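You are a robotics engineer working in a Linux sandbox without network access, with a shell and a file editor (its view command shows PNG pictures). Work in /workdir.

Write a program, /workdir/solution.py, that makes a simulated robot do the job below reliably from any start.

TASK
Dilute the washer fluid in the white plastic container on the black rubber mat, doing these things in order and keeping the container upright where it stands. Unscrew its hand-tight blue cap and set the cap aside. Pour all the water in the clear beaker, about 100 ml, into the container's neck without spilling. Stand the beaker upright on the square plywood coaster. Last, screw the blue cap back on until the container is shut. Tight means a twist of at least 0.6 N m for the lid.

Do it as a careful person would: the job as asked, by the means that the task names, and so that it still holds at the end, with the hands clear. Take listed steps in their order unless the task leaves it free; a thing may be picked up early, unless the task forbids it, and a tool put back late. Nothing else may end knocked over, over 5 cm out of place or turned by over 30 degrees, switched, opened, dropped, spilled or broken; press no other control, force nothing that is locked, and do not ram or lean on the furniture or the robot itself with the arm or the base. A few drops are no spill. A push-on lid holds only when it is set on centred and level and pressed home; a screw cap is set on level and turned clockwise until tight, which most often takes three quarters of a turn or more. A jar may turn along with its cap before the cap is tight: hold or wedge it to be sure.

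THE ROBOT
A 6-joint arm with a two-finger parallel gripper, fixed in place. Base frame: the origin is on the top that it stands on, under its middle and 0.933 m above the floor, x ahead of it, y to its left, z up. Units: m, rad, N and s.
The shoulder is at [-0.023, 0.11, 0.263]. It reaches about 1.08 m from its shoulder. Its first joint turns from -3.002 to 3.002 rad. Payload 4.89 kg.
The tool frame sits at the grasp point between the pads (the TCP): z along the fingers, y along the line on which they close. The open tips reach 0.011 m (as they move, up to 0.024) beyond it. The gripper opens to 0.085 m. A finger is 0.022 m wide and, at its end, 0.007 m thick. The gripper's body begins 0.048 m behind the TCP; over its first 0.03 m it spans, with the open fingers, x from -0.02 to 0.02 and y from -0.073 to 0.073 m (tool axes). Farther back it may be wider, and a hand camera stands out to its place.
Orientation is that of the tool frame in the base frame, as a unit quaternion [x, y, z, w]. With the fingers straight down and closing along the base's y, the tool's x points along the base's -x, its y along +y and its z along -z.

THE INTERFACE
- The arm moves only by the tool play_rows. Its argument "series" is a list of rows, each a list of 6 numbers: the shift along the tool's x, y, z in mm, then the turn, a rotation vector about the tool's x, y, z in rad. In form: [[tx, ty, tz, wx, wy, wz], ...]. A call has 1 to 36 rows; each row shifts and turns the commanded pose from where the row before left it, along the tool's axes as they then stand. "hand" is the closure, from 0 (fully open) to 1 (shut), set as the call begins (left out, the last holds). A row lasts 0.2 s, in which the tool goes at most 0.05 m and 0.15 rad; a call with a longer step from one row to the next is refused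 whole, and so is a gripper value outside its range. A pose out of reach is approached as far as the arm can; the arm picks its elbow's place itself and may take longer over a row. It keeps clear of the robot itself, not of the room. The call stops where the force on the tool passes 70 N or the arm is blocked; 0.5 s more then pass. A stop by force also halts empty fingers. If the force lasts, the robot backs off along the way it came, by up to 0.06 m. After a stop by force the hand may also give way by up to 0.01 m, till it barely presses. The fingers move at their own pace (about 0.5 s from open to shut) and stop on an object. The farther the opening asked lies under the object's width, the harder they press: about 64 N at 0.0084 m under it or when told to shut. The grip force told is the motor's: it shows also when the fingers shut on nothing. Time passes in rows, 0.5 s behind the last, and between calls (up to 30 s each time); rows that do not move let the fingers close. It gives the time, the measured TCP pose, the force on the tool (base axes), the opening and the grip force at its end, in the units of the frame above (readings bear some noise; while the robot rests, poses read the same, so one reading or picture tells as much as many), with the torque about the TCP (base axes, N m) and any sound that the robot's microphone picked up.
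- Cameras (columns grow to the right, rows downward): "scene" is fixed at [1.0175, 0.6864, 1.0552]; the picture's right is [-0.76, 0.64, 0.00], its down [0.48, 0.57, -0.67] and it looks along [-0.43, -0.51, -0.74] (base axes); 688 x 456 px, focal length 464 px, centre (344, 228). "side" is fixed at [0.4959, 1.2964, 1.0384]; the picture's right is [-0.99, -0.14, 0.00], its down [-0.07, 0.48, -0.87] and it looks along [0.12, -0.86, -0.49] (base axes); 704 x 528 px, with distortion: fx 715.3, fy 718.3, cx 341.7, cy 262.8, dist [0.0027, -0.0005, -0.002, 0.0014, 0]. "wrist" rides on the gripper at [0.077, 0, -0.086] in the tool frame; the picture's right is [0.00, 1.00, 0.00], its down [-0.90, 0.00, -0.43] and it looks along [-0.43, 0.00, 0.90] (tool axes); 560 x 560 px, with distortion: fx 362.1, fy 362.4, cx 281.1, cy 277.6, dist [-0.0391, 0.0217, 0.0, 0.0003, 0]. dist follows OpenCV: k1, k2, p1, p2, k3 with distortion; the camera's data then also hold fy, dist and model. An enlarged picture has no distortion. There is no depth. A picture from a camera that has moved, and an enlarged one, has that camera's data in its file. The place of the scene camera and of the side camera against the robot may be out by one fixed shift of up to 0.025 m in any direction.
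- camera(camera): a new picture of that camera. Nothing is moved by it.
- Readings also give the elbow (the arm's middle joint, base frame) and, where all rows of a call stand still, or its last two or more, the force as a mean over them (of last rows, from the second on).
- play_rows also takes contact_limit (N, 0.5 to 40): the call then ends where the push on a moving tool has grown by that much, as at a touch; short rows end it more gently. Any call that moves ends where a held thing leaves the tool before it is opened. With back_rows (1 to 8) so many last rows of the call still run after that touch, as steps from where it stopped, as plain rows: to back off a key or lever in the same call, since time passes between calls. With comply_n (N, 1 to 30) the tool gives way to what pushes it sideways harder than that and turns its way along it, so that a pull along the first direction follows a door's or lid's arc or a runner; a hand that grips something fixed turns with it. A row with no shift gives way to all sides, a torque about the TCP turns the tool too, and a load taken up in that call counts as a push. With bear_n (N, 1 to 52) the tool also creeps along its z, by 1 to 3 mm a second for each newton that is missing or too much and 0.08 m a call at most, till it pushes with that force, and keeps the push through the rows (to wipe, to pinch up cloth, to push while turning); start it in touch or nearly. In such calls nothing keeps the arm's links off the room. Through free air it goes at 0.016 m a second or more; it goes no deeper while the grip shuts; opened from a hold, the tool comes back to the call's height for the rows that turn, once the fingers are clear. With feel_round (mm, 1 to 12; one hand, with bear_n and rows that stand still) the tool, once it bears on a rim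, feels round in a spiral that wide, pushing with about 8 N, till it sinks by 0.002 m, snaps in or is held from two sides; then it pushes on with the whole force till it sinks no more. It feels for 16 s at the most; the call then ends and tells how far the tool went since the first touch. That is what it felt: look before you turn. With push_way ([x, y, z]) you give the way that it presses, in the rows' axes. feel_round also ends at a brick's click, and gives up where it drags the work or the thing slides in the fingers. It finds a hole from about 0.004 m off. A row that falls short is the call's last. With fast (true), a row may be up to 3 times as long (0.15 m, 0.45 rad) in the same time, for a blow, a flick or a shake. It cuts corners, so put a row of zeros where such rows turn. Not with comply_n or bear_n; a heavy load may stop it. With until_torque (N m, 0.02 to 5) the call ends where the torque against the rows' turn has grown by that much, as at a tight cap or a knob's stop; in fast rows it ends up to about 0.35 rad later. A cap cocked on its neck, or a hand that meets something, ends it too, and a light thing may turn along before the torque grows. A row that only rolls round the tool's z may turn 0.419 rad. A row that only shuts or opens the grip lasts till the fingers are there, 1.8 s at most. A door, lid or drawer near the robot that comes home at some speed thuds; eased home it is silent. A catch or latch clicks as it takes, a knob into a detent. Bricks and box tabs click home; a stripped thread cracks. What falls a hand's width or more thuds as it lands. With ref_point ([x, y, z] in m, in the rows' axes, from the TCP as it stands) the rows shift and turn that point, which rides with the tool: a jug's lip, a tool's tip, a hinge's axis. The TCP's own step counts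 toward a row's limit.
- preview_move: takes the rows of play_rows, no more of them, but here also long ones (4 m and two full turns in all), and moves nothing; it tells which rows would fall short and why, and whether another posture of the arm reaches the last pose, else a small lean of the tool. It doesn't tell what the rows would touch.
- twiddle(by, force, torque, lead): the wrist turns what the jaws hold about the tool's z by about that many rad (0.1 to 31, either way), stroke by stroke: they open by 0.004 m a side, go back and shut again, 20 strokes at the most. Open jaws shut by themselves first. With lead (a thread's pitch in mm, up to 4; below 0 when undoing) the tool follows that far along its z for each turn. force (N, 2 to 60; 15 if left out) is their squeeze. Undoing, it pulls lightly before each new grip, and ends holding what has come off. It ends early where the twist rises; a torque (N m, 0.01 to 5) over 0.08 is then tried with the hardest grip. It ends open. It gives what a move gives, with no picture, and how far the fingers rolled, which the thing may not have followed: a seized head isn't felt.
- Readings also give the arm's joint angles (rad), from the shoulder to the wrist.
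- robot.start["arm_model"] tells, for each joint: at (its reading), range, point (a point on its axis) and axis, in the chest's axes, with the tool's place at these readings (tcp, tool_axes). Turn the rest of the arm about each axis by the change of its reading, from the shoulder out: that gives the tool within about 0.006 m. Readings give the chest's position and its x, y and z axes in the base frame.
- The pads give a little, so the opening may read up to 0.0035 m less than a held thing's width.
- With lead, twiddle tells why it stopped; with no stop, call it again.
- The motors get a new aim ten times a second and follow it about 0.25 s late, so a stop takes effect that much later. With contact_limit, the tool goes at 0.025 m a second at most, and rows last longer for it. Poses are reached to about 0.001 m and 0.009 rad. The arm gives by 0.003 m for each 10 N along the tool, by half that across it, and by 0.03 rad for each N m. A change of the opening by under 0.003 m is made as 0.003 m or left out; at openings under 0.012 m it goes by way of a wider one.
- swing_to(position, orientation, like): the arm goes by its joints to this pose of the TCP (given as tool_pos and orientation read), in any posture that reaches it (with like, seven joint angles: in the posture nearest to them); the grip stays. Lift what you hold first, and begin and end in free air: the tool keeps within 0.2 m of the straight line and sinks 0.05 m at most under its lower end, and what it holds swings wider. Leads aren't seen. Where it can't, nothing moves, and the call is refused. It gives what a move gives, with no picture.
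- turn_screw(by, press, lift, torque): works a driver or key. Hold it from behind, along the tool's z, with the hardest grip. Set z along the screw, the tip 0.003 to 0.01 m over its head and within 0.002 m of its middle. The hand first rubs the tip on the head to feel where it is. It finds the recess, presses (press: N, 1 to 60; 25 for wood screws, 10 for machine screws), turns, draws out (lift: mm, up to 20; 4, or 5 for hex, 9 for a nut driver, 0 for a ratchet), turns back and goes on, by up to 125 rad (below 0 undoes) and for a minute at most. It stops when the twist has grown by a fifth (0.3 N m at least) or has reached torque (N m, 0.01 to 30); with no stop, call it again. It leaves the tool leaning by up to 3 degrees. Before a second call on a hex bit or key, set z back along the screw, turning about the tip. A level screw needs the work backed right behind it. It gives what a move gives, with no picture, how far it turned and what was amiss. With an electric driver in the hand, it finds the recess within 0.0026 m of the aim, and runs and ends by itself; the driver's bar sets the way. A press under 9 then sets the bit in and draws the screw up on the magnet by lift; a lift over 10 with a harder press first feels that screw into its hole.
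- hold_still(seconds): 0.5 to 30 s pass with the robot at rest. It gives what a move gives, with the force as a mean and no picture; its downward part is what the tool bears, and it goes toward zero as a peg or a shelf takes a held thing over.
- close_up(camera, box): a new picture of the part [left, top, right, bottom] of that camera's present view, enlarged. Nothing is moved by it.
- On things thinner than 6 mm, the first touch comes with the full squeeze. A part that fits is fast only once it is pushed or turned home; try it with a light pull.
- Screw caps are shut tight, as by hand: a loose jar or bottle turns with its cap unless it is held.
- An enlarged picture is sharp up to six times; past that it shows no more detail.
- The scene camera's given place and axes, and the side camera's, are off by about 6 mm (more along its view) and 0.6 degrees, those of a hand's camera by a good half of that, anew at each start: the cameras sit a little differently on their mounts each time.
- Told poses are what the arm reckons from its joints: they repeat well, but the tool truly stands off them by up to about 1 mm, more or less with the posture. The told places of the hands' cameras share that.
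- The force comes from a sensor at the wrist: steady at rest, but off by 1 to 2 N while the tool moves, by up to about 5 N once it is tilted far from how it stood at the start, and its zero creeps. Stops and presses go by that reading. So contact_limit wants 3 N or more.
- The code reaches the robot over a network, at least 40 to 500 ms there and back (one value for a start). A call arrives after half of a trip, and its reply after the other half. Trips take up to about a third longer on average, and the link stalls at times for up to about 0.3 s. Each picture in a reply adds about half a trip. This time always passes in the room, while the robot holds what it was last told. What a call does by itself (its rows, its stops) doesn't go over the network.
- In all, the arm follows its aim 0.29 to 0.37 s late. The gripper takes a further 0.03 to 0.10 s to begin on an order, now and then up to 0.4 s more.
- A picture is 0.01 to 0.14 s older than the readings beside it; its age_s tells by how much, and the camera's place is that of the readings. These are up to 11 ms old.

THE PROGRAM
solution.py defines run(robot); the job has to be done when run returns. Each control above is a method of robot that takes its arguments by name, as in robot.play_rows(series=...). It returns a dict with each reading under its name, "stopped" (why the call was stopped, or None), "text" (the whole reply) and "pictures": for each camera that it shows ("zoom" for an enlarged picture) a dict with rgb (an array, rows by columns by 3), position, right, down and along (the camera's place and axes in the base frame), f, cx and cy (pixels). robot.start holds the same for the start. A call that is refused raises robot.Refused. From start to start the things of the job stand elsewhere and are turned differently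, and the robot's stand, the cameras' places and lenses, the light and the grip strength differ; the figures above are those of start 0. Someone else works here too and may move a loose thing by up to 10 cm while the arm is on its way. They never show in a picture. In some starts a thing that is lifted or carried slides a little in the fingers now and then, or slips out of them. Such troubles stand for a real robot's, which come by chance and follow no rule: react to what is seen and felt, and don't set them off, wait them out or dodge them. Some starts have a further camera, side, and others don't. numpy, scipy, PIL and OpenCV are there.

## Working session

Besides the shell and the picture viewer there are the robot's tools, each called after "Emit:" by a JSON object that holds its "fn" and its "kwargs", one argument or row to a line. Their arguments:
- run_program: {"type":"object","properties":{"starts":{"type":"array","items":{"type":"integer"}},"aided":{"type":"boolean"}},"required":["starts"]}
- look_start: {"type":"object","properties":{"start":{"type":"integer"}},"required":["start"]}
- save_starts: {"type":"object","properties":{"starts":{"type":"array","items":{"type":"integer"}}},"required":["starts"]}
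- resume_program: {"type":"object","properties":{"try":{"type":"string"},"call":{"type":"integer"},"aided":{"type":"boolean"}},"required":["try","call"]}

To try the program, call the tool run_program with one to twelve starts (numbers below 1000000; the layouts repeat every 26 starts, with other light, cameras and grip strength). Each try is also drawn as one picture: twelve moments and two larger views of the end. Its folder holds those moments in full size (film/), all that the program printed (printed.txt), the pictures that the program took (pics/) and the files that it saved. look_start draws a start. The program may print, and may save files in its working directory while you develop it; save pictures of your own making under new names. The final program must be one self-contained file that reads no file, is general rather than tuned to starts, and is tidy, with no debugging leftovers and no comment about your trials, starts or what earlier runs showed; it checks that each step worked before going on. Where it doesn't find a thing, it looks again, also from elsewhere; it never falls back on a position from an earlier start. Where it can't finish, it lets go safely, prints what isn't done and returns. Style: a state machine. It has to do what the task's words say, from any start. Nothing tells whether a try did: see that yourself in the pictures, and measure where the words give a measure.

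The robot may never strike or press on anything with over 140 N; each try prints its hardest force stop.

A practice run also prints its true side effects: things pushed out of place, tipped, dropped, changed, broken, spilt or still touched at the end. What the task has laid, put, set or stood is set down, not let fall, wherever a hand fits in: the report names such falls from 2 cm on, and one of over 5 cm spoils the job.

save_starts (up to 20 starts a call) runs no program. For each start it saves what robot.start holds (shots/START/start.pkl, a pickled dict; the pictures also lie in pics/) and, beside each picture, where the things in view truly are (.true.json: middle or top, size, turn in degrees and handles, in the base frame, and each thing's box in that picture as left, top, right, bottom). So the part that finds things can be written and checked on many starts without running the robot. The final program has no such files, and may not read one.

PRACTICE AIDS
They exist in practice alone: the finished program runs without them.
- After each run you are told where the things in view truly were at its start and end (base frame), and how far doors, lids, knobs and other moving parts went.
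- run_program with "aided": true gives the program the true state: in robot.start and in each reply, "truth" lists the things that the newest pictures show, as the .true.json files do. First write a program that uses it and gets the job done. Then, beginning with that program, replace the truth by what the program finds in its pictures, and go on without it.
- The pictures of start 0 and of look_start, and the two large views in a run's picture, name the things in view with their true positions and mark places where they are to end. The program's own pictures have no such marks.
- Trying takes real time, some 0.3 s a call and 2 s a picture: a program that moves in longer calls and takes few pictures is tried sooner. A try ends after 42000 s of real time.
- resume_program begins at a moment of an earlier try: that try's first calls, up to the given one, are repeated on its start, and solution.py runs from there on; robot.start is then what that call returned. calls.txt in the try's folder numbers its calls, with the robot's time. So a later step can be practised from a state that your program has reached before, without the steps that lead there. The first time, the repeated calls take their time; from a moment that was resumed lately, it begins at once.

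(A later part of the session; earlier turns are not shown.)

Emit:
{"fn": "run_program", "kwargs": {
  "starts": [40,41,42,43,44,45,46,47,48,49,50,51],
  "aided": false
}}

```text
start 40: the program ran to its end; ended at 401 s after 174 calls; force stops 0; side effects: none; picture: runs/026_start40/film.png
truly, at the start (base frame, m): washer fluid container middle [0.215, -0.62, 0.158], turned -157.0 degrees; water beaker middle [0.811, -0.62, 0.064], turned 56.0 degrees; blank coaster middle [0.64, -0.67, 0.02], turned 59.0 degrees; lid middle [0.215, -0.62, 0.292], turned -157.0 degrees
truly, at the end (base frame, m): washer fluid container middle [0.215, -0.62, 0.158], turned -157.0 degrees; water beaker middle [0.638, -0.673, 0.072], turned 52.0 degrees; blank coaster middle [0.64, -0.67, 0.02], turned 59.0 degrees; lid middle [0.215, -0.62, 0.292], turned -71.0 degrees
The job is done.

start 41: the program ran to its end; ended at 483 s after 194 calls; force stops 0; side effects: none; picture: runs/026_start41/film.png
truly, at the start (base frame, m): washer fluid container middle [0.354, -0.531, 0.158], turned 42.0 degrees; water beaker middle [0.545, -0.491, 0.064], turned -157.0 degrees; blank coaster middle [0.548, -0.79, 0.02], turned -115.0 degrees; lid middle [0.354, -0.531, 0.292], turned 42.0 degrees
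truly, at the end (base frame, m): washer fluid container middle [0.354, -0.531, 0.158], turned 42.0 degrees; water beaker middle [0.549, -0.792, 0.072], turned 57.0 degrees; blank coaster middle [0.548, -0.79, 0.02], turned -115.0 degrees; lid middle [0.354, -0.531, 0.292], turned 121.0 degrees
The job is done.

start 42: the program ran to its end; ended at 469 s after 184 calls; force stops 0; side effects: none; picture: runs/026_start42/film.png
truly, at the start (base frame, m): washer fluid container middle [0.614, -0.237, 0.158], turned -57.0 degrees; water beaker middle [0.913, 0.099, 0.064], turned 171.0 degrees; blank coaster middle [0.882, -0.082, 0.02], turned -19.0 degrees; lid middle [0.614, -0.237, 0.292], turned -57.0 degrees
truly, at the end (base frame, m): washer fluid container middle [0.615, -0.237, 0.158], turned -57.0 degrees; water beaker middle [0.884, -0.087, 0.072], turned 98.0 degrees; blank coaster middle [0.882, -0.082, 0.02], turned -19.0 degrees; lid middle [0.615, -0.237, 0.292], turned 1.0 degrees
The job is done.

start 43: the program ran to its end; ended at 408 s after 176 calls; force stops 0; side effects: none; picture: runs/026_start43/film.png
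truly, at the start (base frame, m): washer fluid container middle [0.646, -0.214, 0.158], turned 25.0 degrees; water beaker middle [0.89, 0.272, 0.064], turned 52.0 degrees; blank coaster middle [0.98, -0.027, 0.02], turned -81.0 degrees; lid middle [0.646, -0.214, 0.292], turned 25.0 degrees
truly, at the end (base frame, m): washer fluid container middle [0.645, -0.214, 0.158], turned 25.0 degrees; water beaker middle [0.98, -0.029, 0.072], turned 61.0 degrees; blank coaster middle [0.98, -0.027, 0.02], turned -81.0 degrees; lid middle [0.645, -0.214, 0.292], turned -135.0 degrees
The job is done.

start 44: the program ran to its end; ended at 452 s after 186 calls; force stops 0; side effects: none; picture: runs/026_start44/film.png
truly, at the start (base frame, m): washer fluid container middle [0.326, -0.502, 0.158], turned 154.0 degrees; water beaker middle [0.638, -0.683, 0.064], turned 86.0 degrees; blank coaster middle [0.808, -0.659, 0.02], turned 65.0 degrees; lid middle [0.326, -0.502, 0.292], turned 154.0 degrees
truly, at the end (base frame, m): washer fluid container middle [0.326, -0.502, 0.158], turned 153.0 degrees; water beaker middle [0.809, -0.661, 0.072], turned 126.0 degrees; blank coaster middle [0.808, -0.659, 0.02], turned 65.0 degrees; lid middle [0.326, -0.502, 0.292], turned -140.0 degrees
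The job is done.

start 45: the program ran to its end; ended at 441 s after 195 calls; force stops 0; side effects: none; picture: runs/026_start45/film.png
truly, at the start (base frame, m): washer fluid container middle [0.873, 0.029, 0.158], turned -86.0 degrees; water beaker middle [0.71, 0.164, 0.064], turned -28.0 degrees; blank coaster middle [0.513, -0.02, 0.02], turned -31.0 degrees
truly, at the end (base frame, m): washer fluid container middle [0.873, 0.029, 0.158], turned -86.0 degrees; water beaker middle [0.511, -0.02, 0.072], turned -37.0 degrees; blank coaster middle [0.513, -0.02, 0.02], turned -31.0 degrees; lid middle [0.873, 0.029, 0.292], turned 126.0 degrees; rubber work mat middle [0.83, 0.125, 0.008], turned -90.0 degrees
SET_CAP_ON: the arm did not arrive (stopped in row 11: the held thing left the tool; the commanded pose is now the measured one)
The job is done.

start 46: the program ran to its end; ended at 416 s after 177 calls; force stops 0; side effects: none; picture: runs/026_start46/film.png
truly, at the start (base frame, m): washer fluid container middle [0.754, -0.134, 0.158], turned -43.0 degrees; water beaker middle [1.044, 0.193, 0.064], turned 117.0 degrees; blank coaster middle [0.93, 0.095, 0.02], turned -13.0 degrees
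truly, at the end (base frame, m): washer fluid container middle [0.754, -0.134, 0.158], turned -43.0 degrees; water beaker middle [0.931, 0.093, 0.072], turned 112.0 degrees; blank coaster middle [0.93, 0.095, 0.02], turned -13.0 degrees; lid middle [0.754, -0.134, 0.292], turned 78.0 degrees; rubber work mat middle [0.774, -0.039, 0.008], turned 135.0 degrees
The job is done.

start 47: the program ran to its end; ended at 436 s after 176 calls; force stops 0; side effects: none; picture: runs/026_start47/film.png
truly, at the start (base frame, m): washer fluid container middle [0.53, 0.018, 0.158], turned -135.0 degrees; water beaker middle [0.811, 0.358, 0.064], turned 99.0 degrees; blank coaster middle [1.006, 0.109, 0.02], turned 113.0 degrees
truly, at the end (base frame, m): washer fluid container middle [0.53, 0.018, 0.158], turned -135.0 degrees; water beaker middle [1.009, 0.112, 0.072], turned -150.0 degrees; blank coaster middle [1.005, 0.109, 0.02], turned 113.0 degrees; lid middle [0.53, 0.018, 0.292], turned 3.0 degrees
The job is done.

start 48: the program ran to its end; ended at 438 s after 183 calls; force stops 0; side effects: none; picture: runs/026_start48/film.png
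truly, at the start (base frame, m): washer fluid container middle [0.243, -0.714, 0.158], turned -107.0 degrees; water beaker middle [0.48, -0.555, 0.064], turned -111.0 degrees; blank coaster middle [0.582, -0.686, 0.02], turned -103.0 degrees
truly, at the end (base frame, m): washer fluid container middle [0.243, -0.713, 0.158], turned -107.0 degrees; water beaker middle [0.58, -0.689, 0.072], turned 69.0 degrees; blank coaster middle [0.582, -0.686, 0.02], turned -103.0 degrees; lid middle [0.243, -0.713, 0.292], turned 1.0 degrees
truly, parts that move: tool chest wide drawer slides from 0 (shut) to 330 (open) mm: 0 at the start, 0 to 0 on the way, 0 at the end
The job is done.

start 49: the program ran to its end; ended at 432 s after 176 calls; force stops 0; side effects: none; picture: runs/026_start49/film.png
truly, at the start (base frame, m): washer fluid container middle [0.613, -0.238, 0.158], turned -103.0 degrees; water beaker middle [0.7, 0.139, 0.064], turned -179.0 degrees; blank coaster middle [1.056, 0.144, 0.02], turned -20.0 degrees; lid middle [0.613, -0.238, 0.292], turned -103.0 degrees
truly, at the end (base frame, m): washer fluid container middle [0.613, -0.238, 0.158], turned -103.0 degrees; water beaker middle [1.058, 0.144, 0.072], turned -167.0 degrees; blank coaster middle [1.056, 0.143, 0.02], turned -20.0 degrees; lid middle [0.613, -0.238, 0.292], turned -92.0 degrees
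truly, parts that move: tool chest lock knob turns from 0 (shut) to 90 (open) degrees: 0 at the start, 0 to 0 on the way, 0 at the end
The job is done.

start 50: the program ran to its end; ended at 430 s after 180 calls; force stops 0; side effects: none; picture: runs/026_start50/film.png
truly, at the start (base frame, m): washer fluid container middle [0.72, -0.064, 0.158], turned -120.0 degrees; water beaker middle [0.962, 0.243, 0.064], turned 131.0 degrees; blank coaster middle [1.012, 0.357, 0.02], turned -44.0 degrees
truly, at the end (base frame, m): washer fluid container middle [0.72, -0.064, 0.158], turned -120.0 degrees; water beaker middle [1.016, 0.359, 0.072], turned 179.0 degrees; blank coaster middle [1.012, 0.357, 0.02], turned -44.0 degrees; lid middle [0.72, -0.064, 0.292], turned -17.0 degrees; rubber work mat middle [0.845, 0.032, 0.008], turned 135.0 degrees
The job is done.

start 51: the program ran to its end; ended at 477 s after 179 calls; force stops 0; side effects: none; picture: runs/026_start51/film.png
truly, at the start (base frame, m): washer fluid container middle [0.818, -0.02, 0.158], turned -50.0 degrees; water beaker middle [0.543, -0.002, 0.064], turned -100.0 degrees; blank coaster middle [0.601, 0.244, 0.02], turned 178.0 degrees
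truly, at the end (base frame, m): washer fluid container middle [0.817, -0.02, 0.158], turned -50.0 degrees; water beaker middle [0.602, 0.247, 0.072], turned -90.0 degrees; blank coaster middle [0.601, 0.244, 0.02], turned 178.0 degrees; lid middle [0.817, -0.02, 0.292], turned -176.0 degrees; rubber work mat middle [0.88, 0.075, 0.008], turned -90.0 degrees
The job is done.
```

```bash
cd /workdir; ls runs/026_start45 runs/026_start45/film; ls runs/026_start45/pics | wc -l; cat runs/026_start45/printed.txt; head -c 2500 runs/026_start45/calls.txt; echo; tail -n 22 runs/026_start45/calls.txt | cut -c1-260; cat dev/mont.py; cp solution.py dev/old/solution_run026.py
```

```text
runs/026_start45:
calls.txt
film
film.png
pics
printed.txt
solution.py

runs/026_start45/film:
00_0s.png
01_27s.png
02_46s.png
03_79s.png
04_106s.png
05_135s.png
06_159s.png
07_198s.png
08_252s.png
09_322s.png
10_377s.png
11_441s.png
74
SET_CAP_ON: the arm did not arrive (stopped in row 11: the held thing left the tool; the commanded pose is now the measured one)
The job is done.
1 8.3 s play_rows
2 9.4 s hold_still
3 9.6 s camera
4 12.9 s play_rows
5 14.1 s hold_still
6 14.2 s camera
7 18.2 s play_rows
8 19.4 s hold_still
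9 19.5 s camera
10 22.8 s play_rows
11 23.9 s hold_still
12 24.1 s camera
13 27.3 s play_rows
14 28.5 s hold_still
15 28.6 s camera
16 32.5 s play_rows
17 33.7 s hold_still
18 33.8 s camera
19 39.7 s play_rows
20 40.9 s hold_still
21 41.0 s camera
22 45.9 s play_rows
23 47.0 s hold_still
24 47.2 s camera
25 51.6 s play_rows
26 52.8 s hold_still
27 52.9 s camera
28 64.4 s play_rows
29 65.5 s hold_still
30 65.7 s camera
31 69.5 s play_rows
32 70.7 s hold_still
33 70.8 s camera
34 78.7 s play_rows
35 79.8 s hold_still
36 80.0 s camera
37 83.2 s play_rows
38 84.4 s hold_still
39 86.5 s play_rows
40 92.7 s play_rows
41 96.5 s play_rows
42 100.2 s play_rows
43 104.0 s play_rows
44 105.9 s play_rows
45 107.5 s play_rows
46 109.0 s play_rows
47 110.6 s play_rows
48 112.1 s play_rows
49 113.3 s play_rows
50 117.2 s play_rows
51 118.4 s hold_still
52 120.1 s play_rows
53 123.9 s play_rows
54 127.6 s play_rows
55 131.4 s play_rows
56 134.8 s play_rows
57 136.3 s play_rows
58 137.9 s play_rows
59 139.4 s play_rows
60 141.0 s play_rows
61 142.5 s play_rows
62 145.3 s play_rows
63 150.5 s play_rows
64 151.7 s hold_still
65 156.5 s play_rows
66 158.1 s play_rows
67 159.2 s hold_still
68 160.8 s play_rows
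69 163.1 s play_rows
70 164.3 s play_rows
71 165.4 s hold_still
72 165.6 s camera
73 169.0 s play_rows
74 170.1 s hold_still
75 170.3 s camera
76 177.9 s play_rows
77 179.1 s hold_still
78 179.2 s camera
79 186.4 s play_rows
80 187.6 s hold_still
81 187.8 s camera
82 193.0 s play_rows
83 194.8 s play_rows
84 197.1 s play_rows
85 198.3 s hold_still
86 198.4 s camera
87 206.8 s play_rows
88 207.9 s hold_still
89 208.1 s camera
90 209.5 s hold_still
91 209.6 s camera
92 212.4 s play_rows
93 213.5 s hold_still
94 218.3 s play_rows
95 219.4 s hold_still
96 219.6 s camera
97 222.5 s play_rows
98 230.5 s play_rows
99 233.1 s hold_still
100 239.3 s play_rows
101 241.9 s hold_still
102 249.3 s play_rows
103 250.4 s hold_still
104 250.6 s camera
105 252.3 s hold_still
106 252.4 s camera
107 256.3 s play_rows
108 257.4 s hold_still
109 257.6 s camera
110 259.3 s hold_still
111 259.4 s camera
112 261.3 s hold_still
113 266.0 s play_rows
114 267.6 s play_rows
115 268.7 s hold_still
116 270.3 s play_rows
117 273.3 s play_rows
118 278.3 s play_rows
119 279.4 s hold_still
120 279.6 s camera
121 283.9 s play_rows
122 285.0 s hold_still
123 285.
174 396.2 s play_rows
175 397.3 s play_rows
176 401.3 s play_rows
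177 402.4 s hold_still
178 404.3 s play_rows
179 408.6 s play_rows
180 412.0 s play_rows
181 413.8 s play_rows
182 414.9 s play_rows
183 417.1 s play_rows
184 418.2 s hold_still
185 420.0 s play_rows
186 422.3 s play_rows
187 424.7 s play_rows
188 427.1 s play_rows
189 429.4 s play_rows
190 431.2 s play_rows
191 432.3 s play_rows
192 434.9 s play_rows
193 436.0 s play_rows
194 440.1 s play_rows
195 441.0 s play_rows
import sys,cv2,numpy as np,os
out,cols,w=sys.argv[1],int(sys.argv[2]),int(sys.argv[3]); ims=[]
for f in sys.argv[4:]:
    im=cv2.imread(f); im=cv2.resize(im,(w,int(w*im.shape[0]/im.shape[1])),interpolation=cv2.INTER_AREA if w<im.shape[1] else cv2.INTER_CUBIC)
    p=f.split('/'); cv2.putText(im,(p[-3][-8:]+' ' if len(p)>2 else '')+p[-1][:-4],(4,14),0,0.45,(0,255,255),1); ims.append(im)
h=max(i.shape[0] for i in ims); ims=[np.pad(i,((0,h-i.shape[0]),(0,0),(0,0))) for i in ims]
while len(ims)%cols: ims.append(ims[0]*0)
cv2.imwrite(out,np.vstack([np.hstack(ims[r:r+cols]) for r in range(0,len(ims),cols)]))
```

View /workdir/runs/026_start45/film.png

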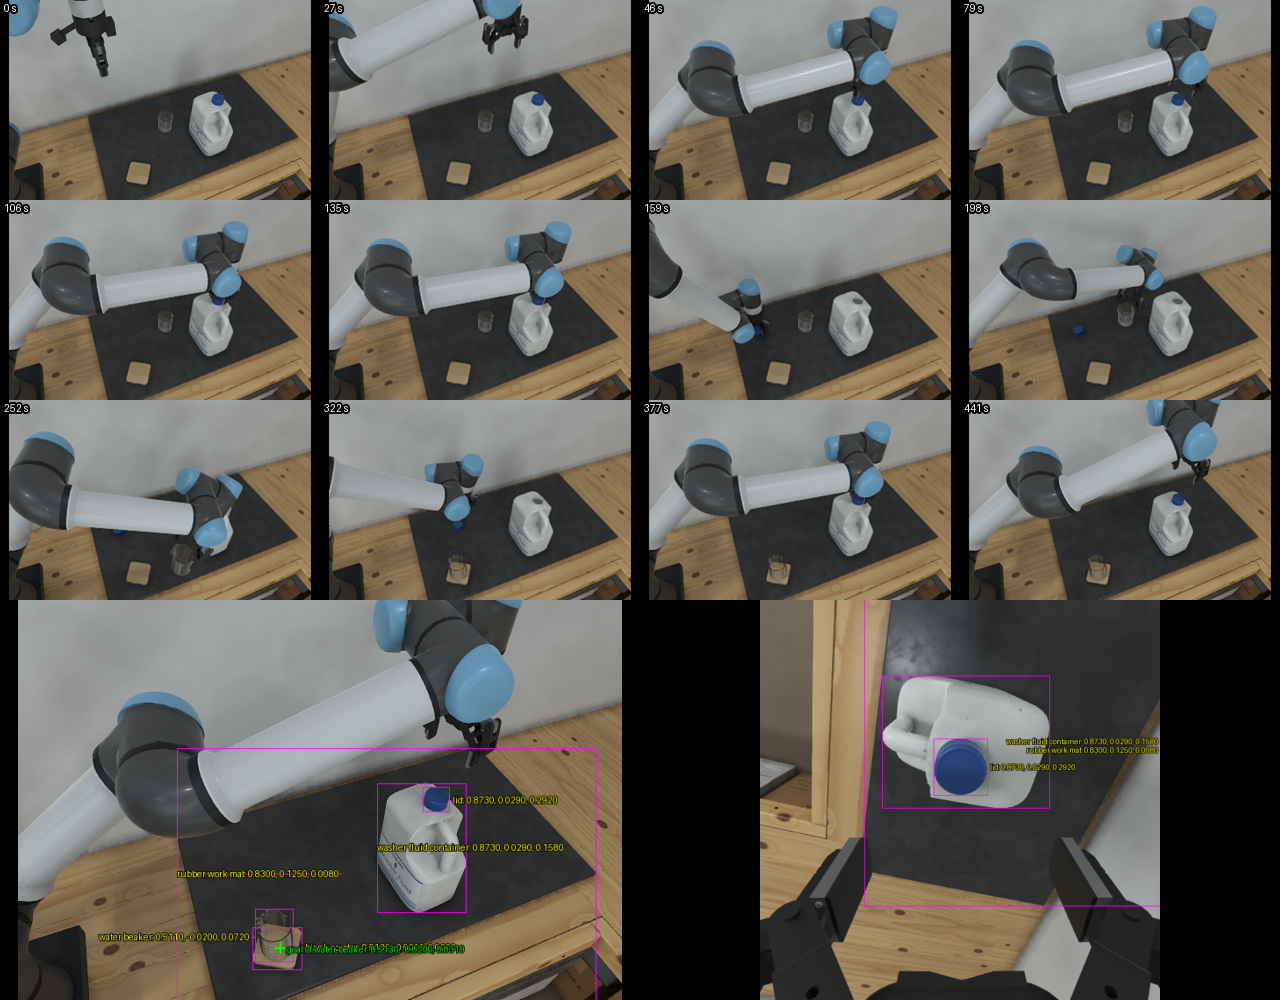

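```bash
cd /workdir; ls runs/026_start45/pics | grep png | tr '\n' ' '; echo; sed -n 118,160p runs/026_start45/calls.txt | tr '\n' ';'; echo; for s in 40 41 42 43 44 46 47 48 49 50 51; do echo -n "$s: "; ls runs/026_start$s/pics | grep png | sed 's/_wrist.png//' | tr '\n' ' '; echo; done; cat runs/026_start45/pics/$(ls runs/026_start45/pics | grep json | tail -1)
```

```text
000_scene.png 000_side.png 000_wrist.png 004_wrist.png 008_wrist.png 012_wrist.png 015_wrist.png 019_wrist.png 023_wrist.png 027_wrist.png 031_wrist.png 035_wrist.png 039_wrist.png 043_wrist.png 047_wrist.png 094_wrist.png 098_wrist.png 102_wrist.png 106_wrist.png 112_wrist.png 115_wrist.png 118_wrist.png 123_wrist.png 133_wrist.png 136_wrist.png 139_wrist.png 141_wrist.png 151_wrist.png 155_wrist.png 158_wrist.png 170_wrist.png 174_wrist.png 177_wrist.png 180_wrist.png 188_wrist.png 191_wrist.png 202_wrist.png 
118 278.3 s play_rows;119 279.4 s hold_still;120 279.6 s camera;121 283.9 s play_rows;122 285.0 s hold_still;123 285.2 s camera;124 287.9 s play_rows;125 289.0 s hold_still;126 289.2 s camera;127 292.5 s play_rows;128 293.7 s hold_still;129 295.6 s play_rows;130 298.2 s play_rows;131 301.0 s play_rows;132 302.7 s hold_still;133 306.6 s play_rows;134 308.0 s play_rows;135 314.8 s play_rows;136 316.0 s hold_still;137 316.1 s camera;138 322.0 s play_rows;139 323.2 s hold_still;140 323.3 s camera;141 325.1 s play_rows;142 326.3 s hold_still;143 326.4 s camera;144 329.1 s play_rows;145 330.3 s hold_still;146 330.4 s camera;147 333.8 s play_rows;148 334.9 s hold_still;149 336.7 s play_rows;150 339.0 s play_rows;151 343.4 s play_rows;152 344.6 s hold_still;153 344.7 s camera;154 348.1 s play_rows;155 349.2 s hold_still;156 349.4 s camera;157 350.7 s hold_still;158 354.6 s play_rows;159 356.1 s play_rows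;160 357.3 s hold_still;
40: 000_scene.png 000_side.png 000 004 007 011 015 019 023 027 031 035 039 043 047 093 097 100 104 110 114 116 122 133 135 139 141 151 155 158 166 169 179 
41: 000_scene.png 000_side.png 000 004 008 012 016 020 024 030 034 038 042 046 050 054 058 062 107 110 114 119 125 128 130 136 146 156 158 162 165 175 178 181 189 192 202 
42: 000_scene.png 000_side.png 000 004 008 012 016 020 024 030 034 038 042 046 050 097 101 105 108 114 118 120 126 136 145 148 151 153 163 167 170 178 181 192 
43: 000_scene.png 000_side.png 000 004 008 012 016 020 024 028 032 036 040 044 048 094 098 102 107 113 116 119 125 135 137 140 142 153 156 159 167 171 182 
44: 000_scene.png 000_side.png 000 004 007 011 015 019 023 029 033 037 041 045 051 098 101 105 110 116 119 121 127 137 147 149 152 154 164 168 171 179 182 193 
46: 000_scene.png 000_side.png 000 004 008 012 016 020 024 030 034 038 042 046 050 097 101 104 108 114 117 119 125 135 137 140 142 152 156 159 167 170 182 
47: 000_scene.png 000_side.png 000 004 008 012 016 020 024 028 032 036 040 044 048 094 098 101 106 112 116 118 124 134 136 139 141 152 155 158 166 170 181 
48: 000_scene.png 000_side.png 000 004 008 011 015 019 023 027 031 035 039 043 047 093 097 101 105 111 115 117 123 133 143 145 148 150 160 164 167 175 178 190 
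49: 000_scene.png 000_side.png 000 004 008 012 016 020 024 028 032 036 040 044 048 095 099 102 106 112 115 117 124 134 136 139 141 151 155 158 166 169 180 
50: 000_scene.png 000_side.png 000 004 008 012 016 020 024 030 034 038 044 047 053 098 102 105 109 115 118 120 126 136 138 141 143 153 158 161 169 172 185 
51: 000_scene.png 000_side.png 000 004 008 012 016 020 024 028 032 036 040 044 048 094 098 102 106 112 115 119 121 127 138 140 144 146 156 159 163 171 174 185 
{"position": [0.8076, -0.0069, 0.4454], "right": [-0.4569, 0.8896, -0.0024], "down": [0.8021, 0.4131, 0.4311], "along": [0.3844, 0.1951, -0.9023], "f": 362.1, "cx": 281.1, "cy": 277.6, "fy": 362.4, "dist": [-0.0391, 0.0217, 0.0, 0.0003, 0], "model": "radial", "age_s": 0.043}
```

```bash
cd /workdir; mkdir -p work; P=runs/026_start45/pics; python dev/mont.py work/m45_drop.png 4 380 $P/151_wrist.png $P/155_wrist.png $P/158_wrist.png $P/170_wrist.png $P/174_wrist.png $P/177_wrist.png $P/180_wrist.png $P/191_wrist.png
python - <<'E'
import cv2,numpy as np,json,glob
# in-hand picture just after the lift (full) and just before the set-down (after the pour)
sel={40:(110,141),41:(125,165),42:(114,153),43:(113,142),44:(116,154),45:(112,141),46:(114,142),47:(112,141),48:(111,150),49:(112,141),50:(115,143),51:(112,146)}
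tiles=[]
for s,ns in sel.items():
    for n,w in zip(ns,('before','after')):
        im=cv2.imread(f'/workdir/runs/026_start{s}/pics/{n:03d}_wrist.png')[::-1,::-1]
        im=cv2.resize(np.ascontiguousarray(im[60:480,70:490]),(260,260),interpolation=cv2.INTER_AREA)
        im=np.clip(255*(im/255.)**0.7,0,255).astype(np.uint8)
        cv2.putText(im,f'{s} {w}',(4,14),0,0.5,(0,255,255),1); tiles.append(im)
cv2.imwrite('/workdir/work/m026_water.png',np.vstack([np.hstack(tiles[r:r+6]) for r in range(0,24,6)]))
E
```

```text
(no output)
```

View /workdir/work/m45_drop.png

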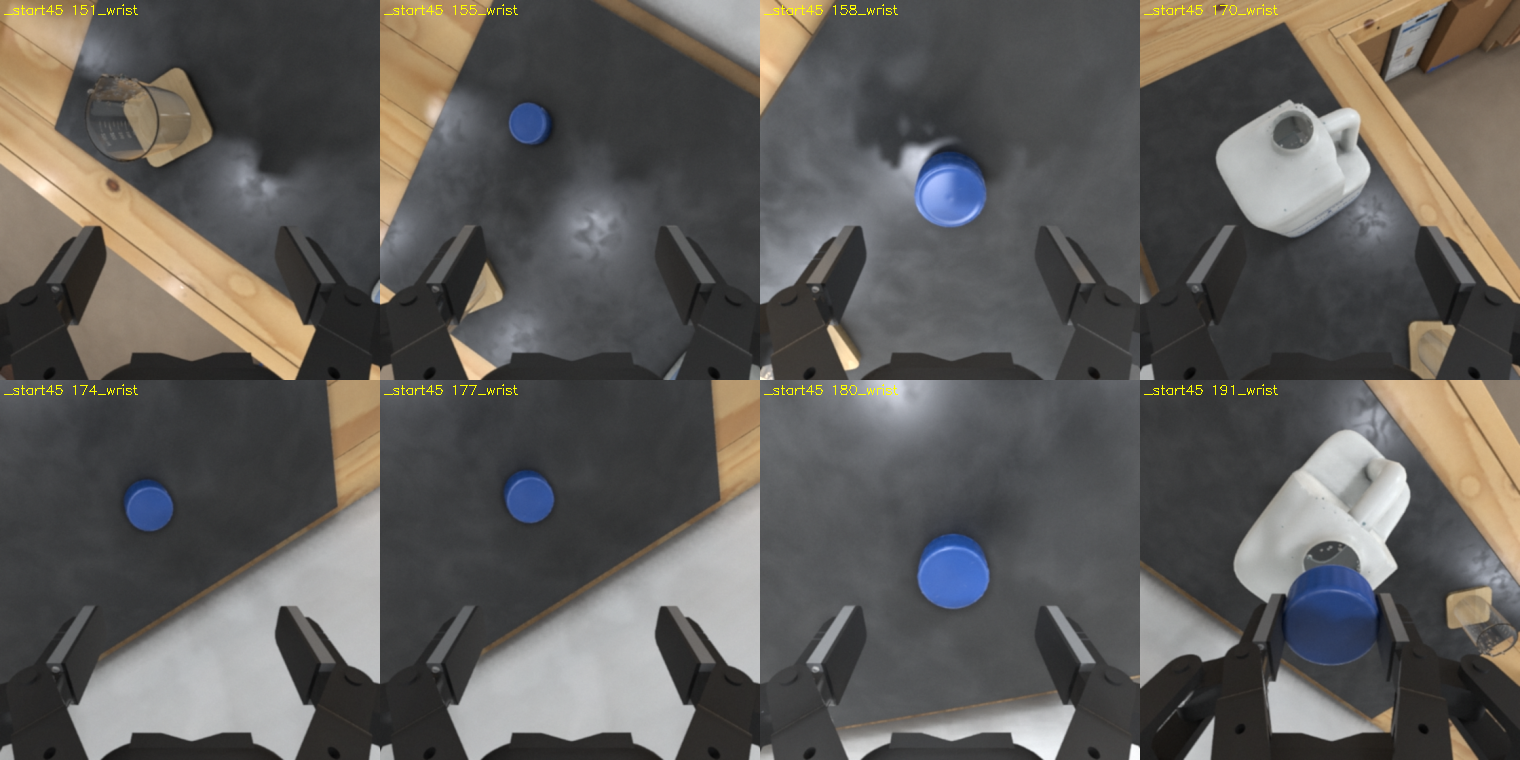

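View /workdir/work/m026_water.png

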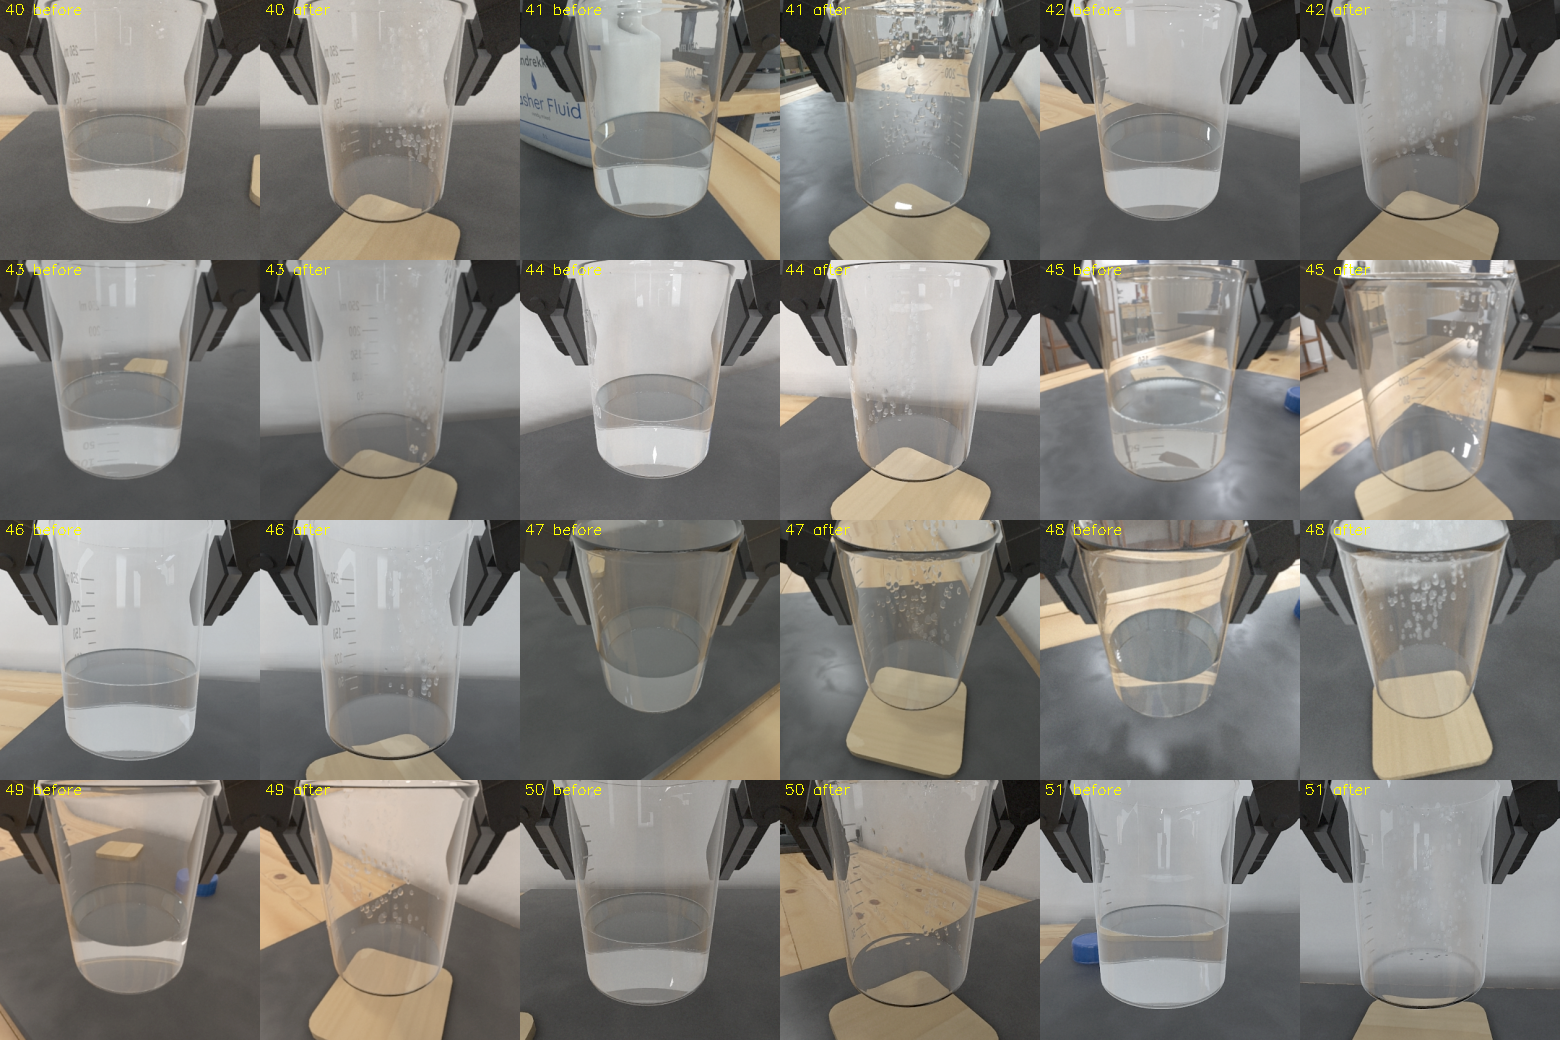

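```bash
cd /workdir; python - <<'E'
import cv2,numpy as np,glob
tiles=[]
for s in range(40,52):
    im=cv2.imread(f'/workdir/runs/026_start{s}/film.png')
    a=cv2.resize(im[600:1000,18:622],(390,258),interpolation=cv2.INTER_AREA); b=cv2.resize(im[600:1000,760:1160],(258,258),interpolation=cv2.INTER_AREA)
    t=np.hstack([a,b]); cv2.putText(t,str(s),(4,18),0,0.7,(0,255,255),2); tiles.append(t)
cv2.imwrite('/workdir/work/m026_end.png',np.vstack([np.hstack(tiles[r:r+3]) for r in range(0,12,3)]))
E
grep -H "WEIGHT" runs/025_start*/log.txt | sed 's#runs/025_##;s#/log.txt##'; grep -B12 -m1 "WEIGHT" runs/025_start10/log.txt | cut -c1-200
```

```text
start10:    @ WEIGHT [ 0.37 -1.25  1.36] 1.0s
start13:    @ WEIGHT [-0.61  0.38  1.19] 1.1s
start15:    @ WEIGHT [-0.51 -0.34  1.2 ] 1.0s
start17:    @ WEIGHT [ 0.03 -0.05  0.98] 0.8s
start22:    @ WEIGHT [0.27 0.09 0.62] 0.9s
start23:    @ WEIGHT [-0.29 -0.4   1.73] 0.9s
start24:    @ WEIGHT [ 0.09 -0.04  0.75] 1.1s
start26:    @ WEIGHT [-0.09  0.79  0.83] 0.9s
start27:    @ WEIGHT [0.29 0.98 0.88] 1.0s
start36:    @ WEIGHT [-0.49  0.37  0.92] 1.1s
start37:    @ WEIGHT [-0.02 -0.57  0.92] 0.9s
start39:    @ WEIGHT [0.09 0.13 1.51] 0.9s
  #89 play_rows t=217 [0.8528, 0.202, 0.4569] F [-0.4, 3.3, -0.7] M [-0.35, 0.02, -0.34] w 0.0698 g 60.9 
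    @ NECK n=1 0.77 err [0.9 2.3] yaw -53 0.2s
    @ INHAND 0.68 x [0.5 1.1 1.2 1.8] err [-0.4  0.1 -0.6] tilt 0/0 0.7s
    @ PLAN pitch 49 spout 64 side 64 fall 0.011 az 140 0.0s
  #94 play_rows t=224 [0.889, 0.2547, 0.3888] F [-0.2, 1.5, -0.3] M [-0.31, -0.03, -0.06] w 0.0698 g 60.8 
  #96 play_rows t=230 [0.8947, 0.2492, 0.3418] F [-1.4, 4.3, 0.0] M [-0.42, 0.05, -0.47] w 0.0698 g 61.3 
    @ INHAND 0.69 x [ 0.4 -0.9  1.2  1.2] err [ 0.   1.7 -1.8] tilt 47/47 0.7s
  #99 play_rows t=234 [0.8917, 0.2512, 0.3347] F [-1.6, 4.9, -0.3] M [-0.38, 0.01, -0.56] w 0.0698 g 61.3 
  #100 play_rows t=242 [0.8701, 0.2695, 0.3552] F [-1.6, 7.1, -0.3] M [0.1, -0.04, -1.01] w 0.0698 g 59.6 
  #101 hold_still{'seconds': 2.0} t=244 [0.8701, 0.2695, 0.3551] F [-1.6, 7.2, -0.3] M [0.1, -0.03, -1.02] w 0.0698 g 59.5 mean force: [-1.75, 7.16, -0.32]
  #102 play_rows t=250 [0.8881, 0.2553, 0.389] F [-0.2, 0.6, 1.1] M [-0.25, 0.0, -0.04] w 0.0698 g 59.7 
  #103 hold_still{'seconds': 2.0} t=253 [0.8881, 0.2553, 0.3889] F [0.3, 0.3, 1.0] M [-0.22, 0.05, 0.02] w 0.0698 g 59.5 mean force: [0.09, 0.25, 1.02]
    @ WEIGHT [ 0.37 -1.25  1.36] 1.0s
```

View /workdir/work/m026_end.png

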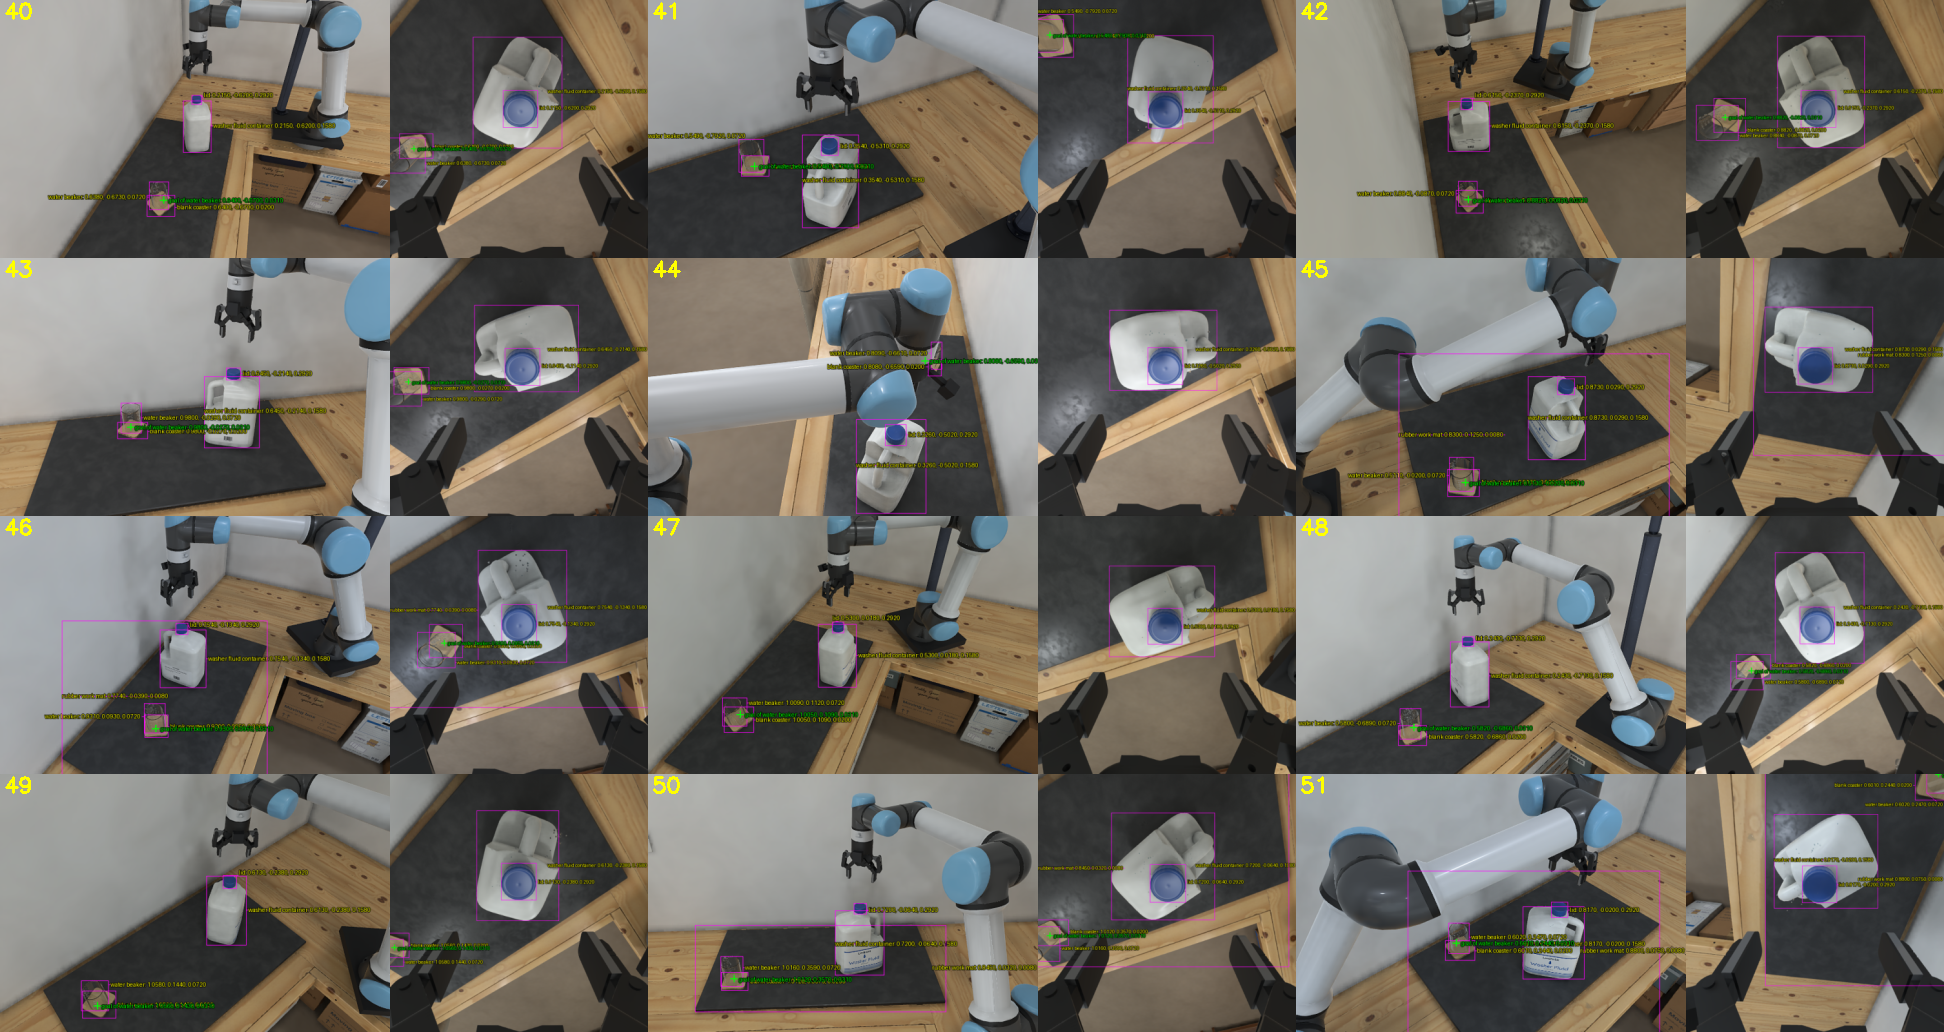

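```bash
cd /workdir; python - <<'E'
import cv2,numpy as np,glob
tiles=[]
for s in range(40,52):
    fs=sorted(glob.glob(f'/workdir/runs/026_start{s}/pics/*_wrist.png'))
    im=cv2.imread(fs[-1])
    t=cv2.resize(im[20:440,70:490],(480,480),interpolation=cv2.INTER_CUBIC); t=np.clip(255*(t/255.)**0.8,0,255).astype(np.uint8)
    cv2.putText(t,str(s),(4,18),0,0.7,(0,255,255),2); tiles.append(t)
cv2.imwrite('/workdir/work/m026_drops.png',np.vstack([np.hstack(tiles[r:r+4]) for r in range(0,12,4)]))
E
```

```text
(no output)
```

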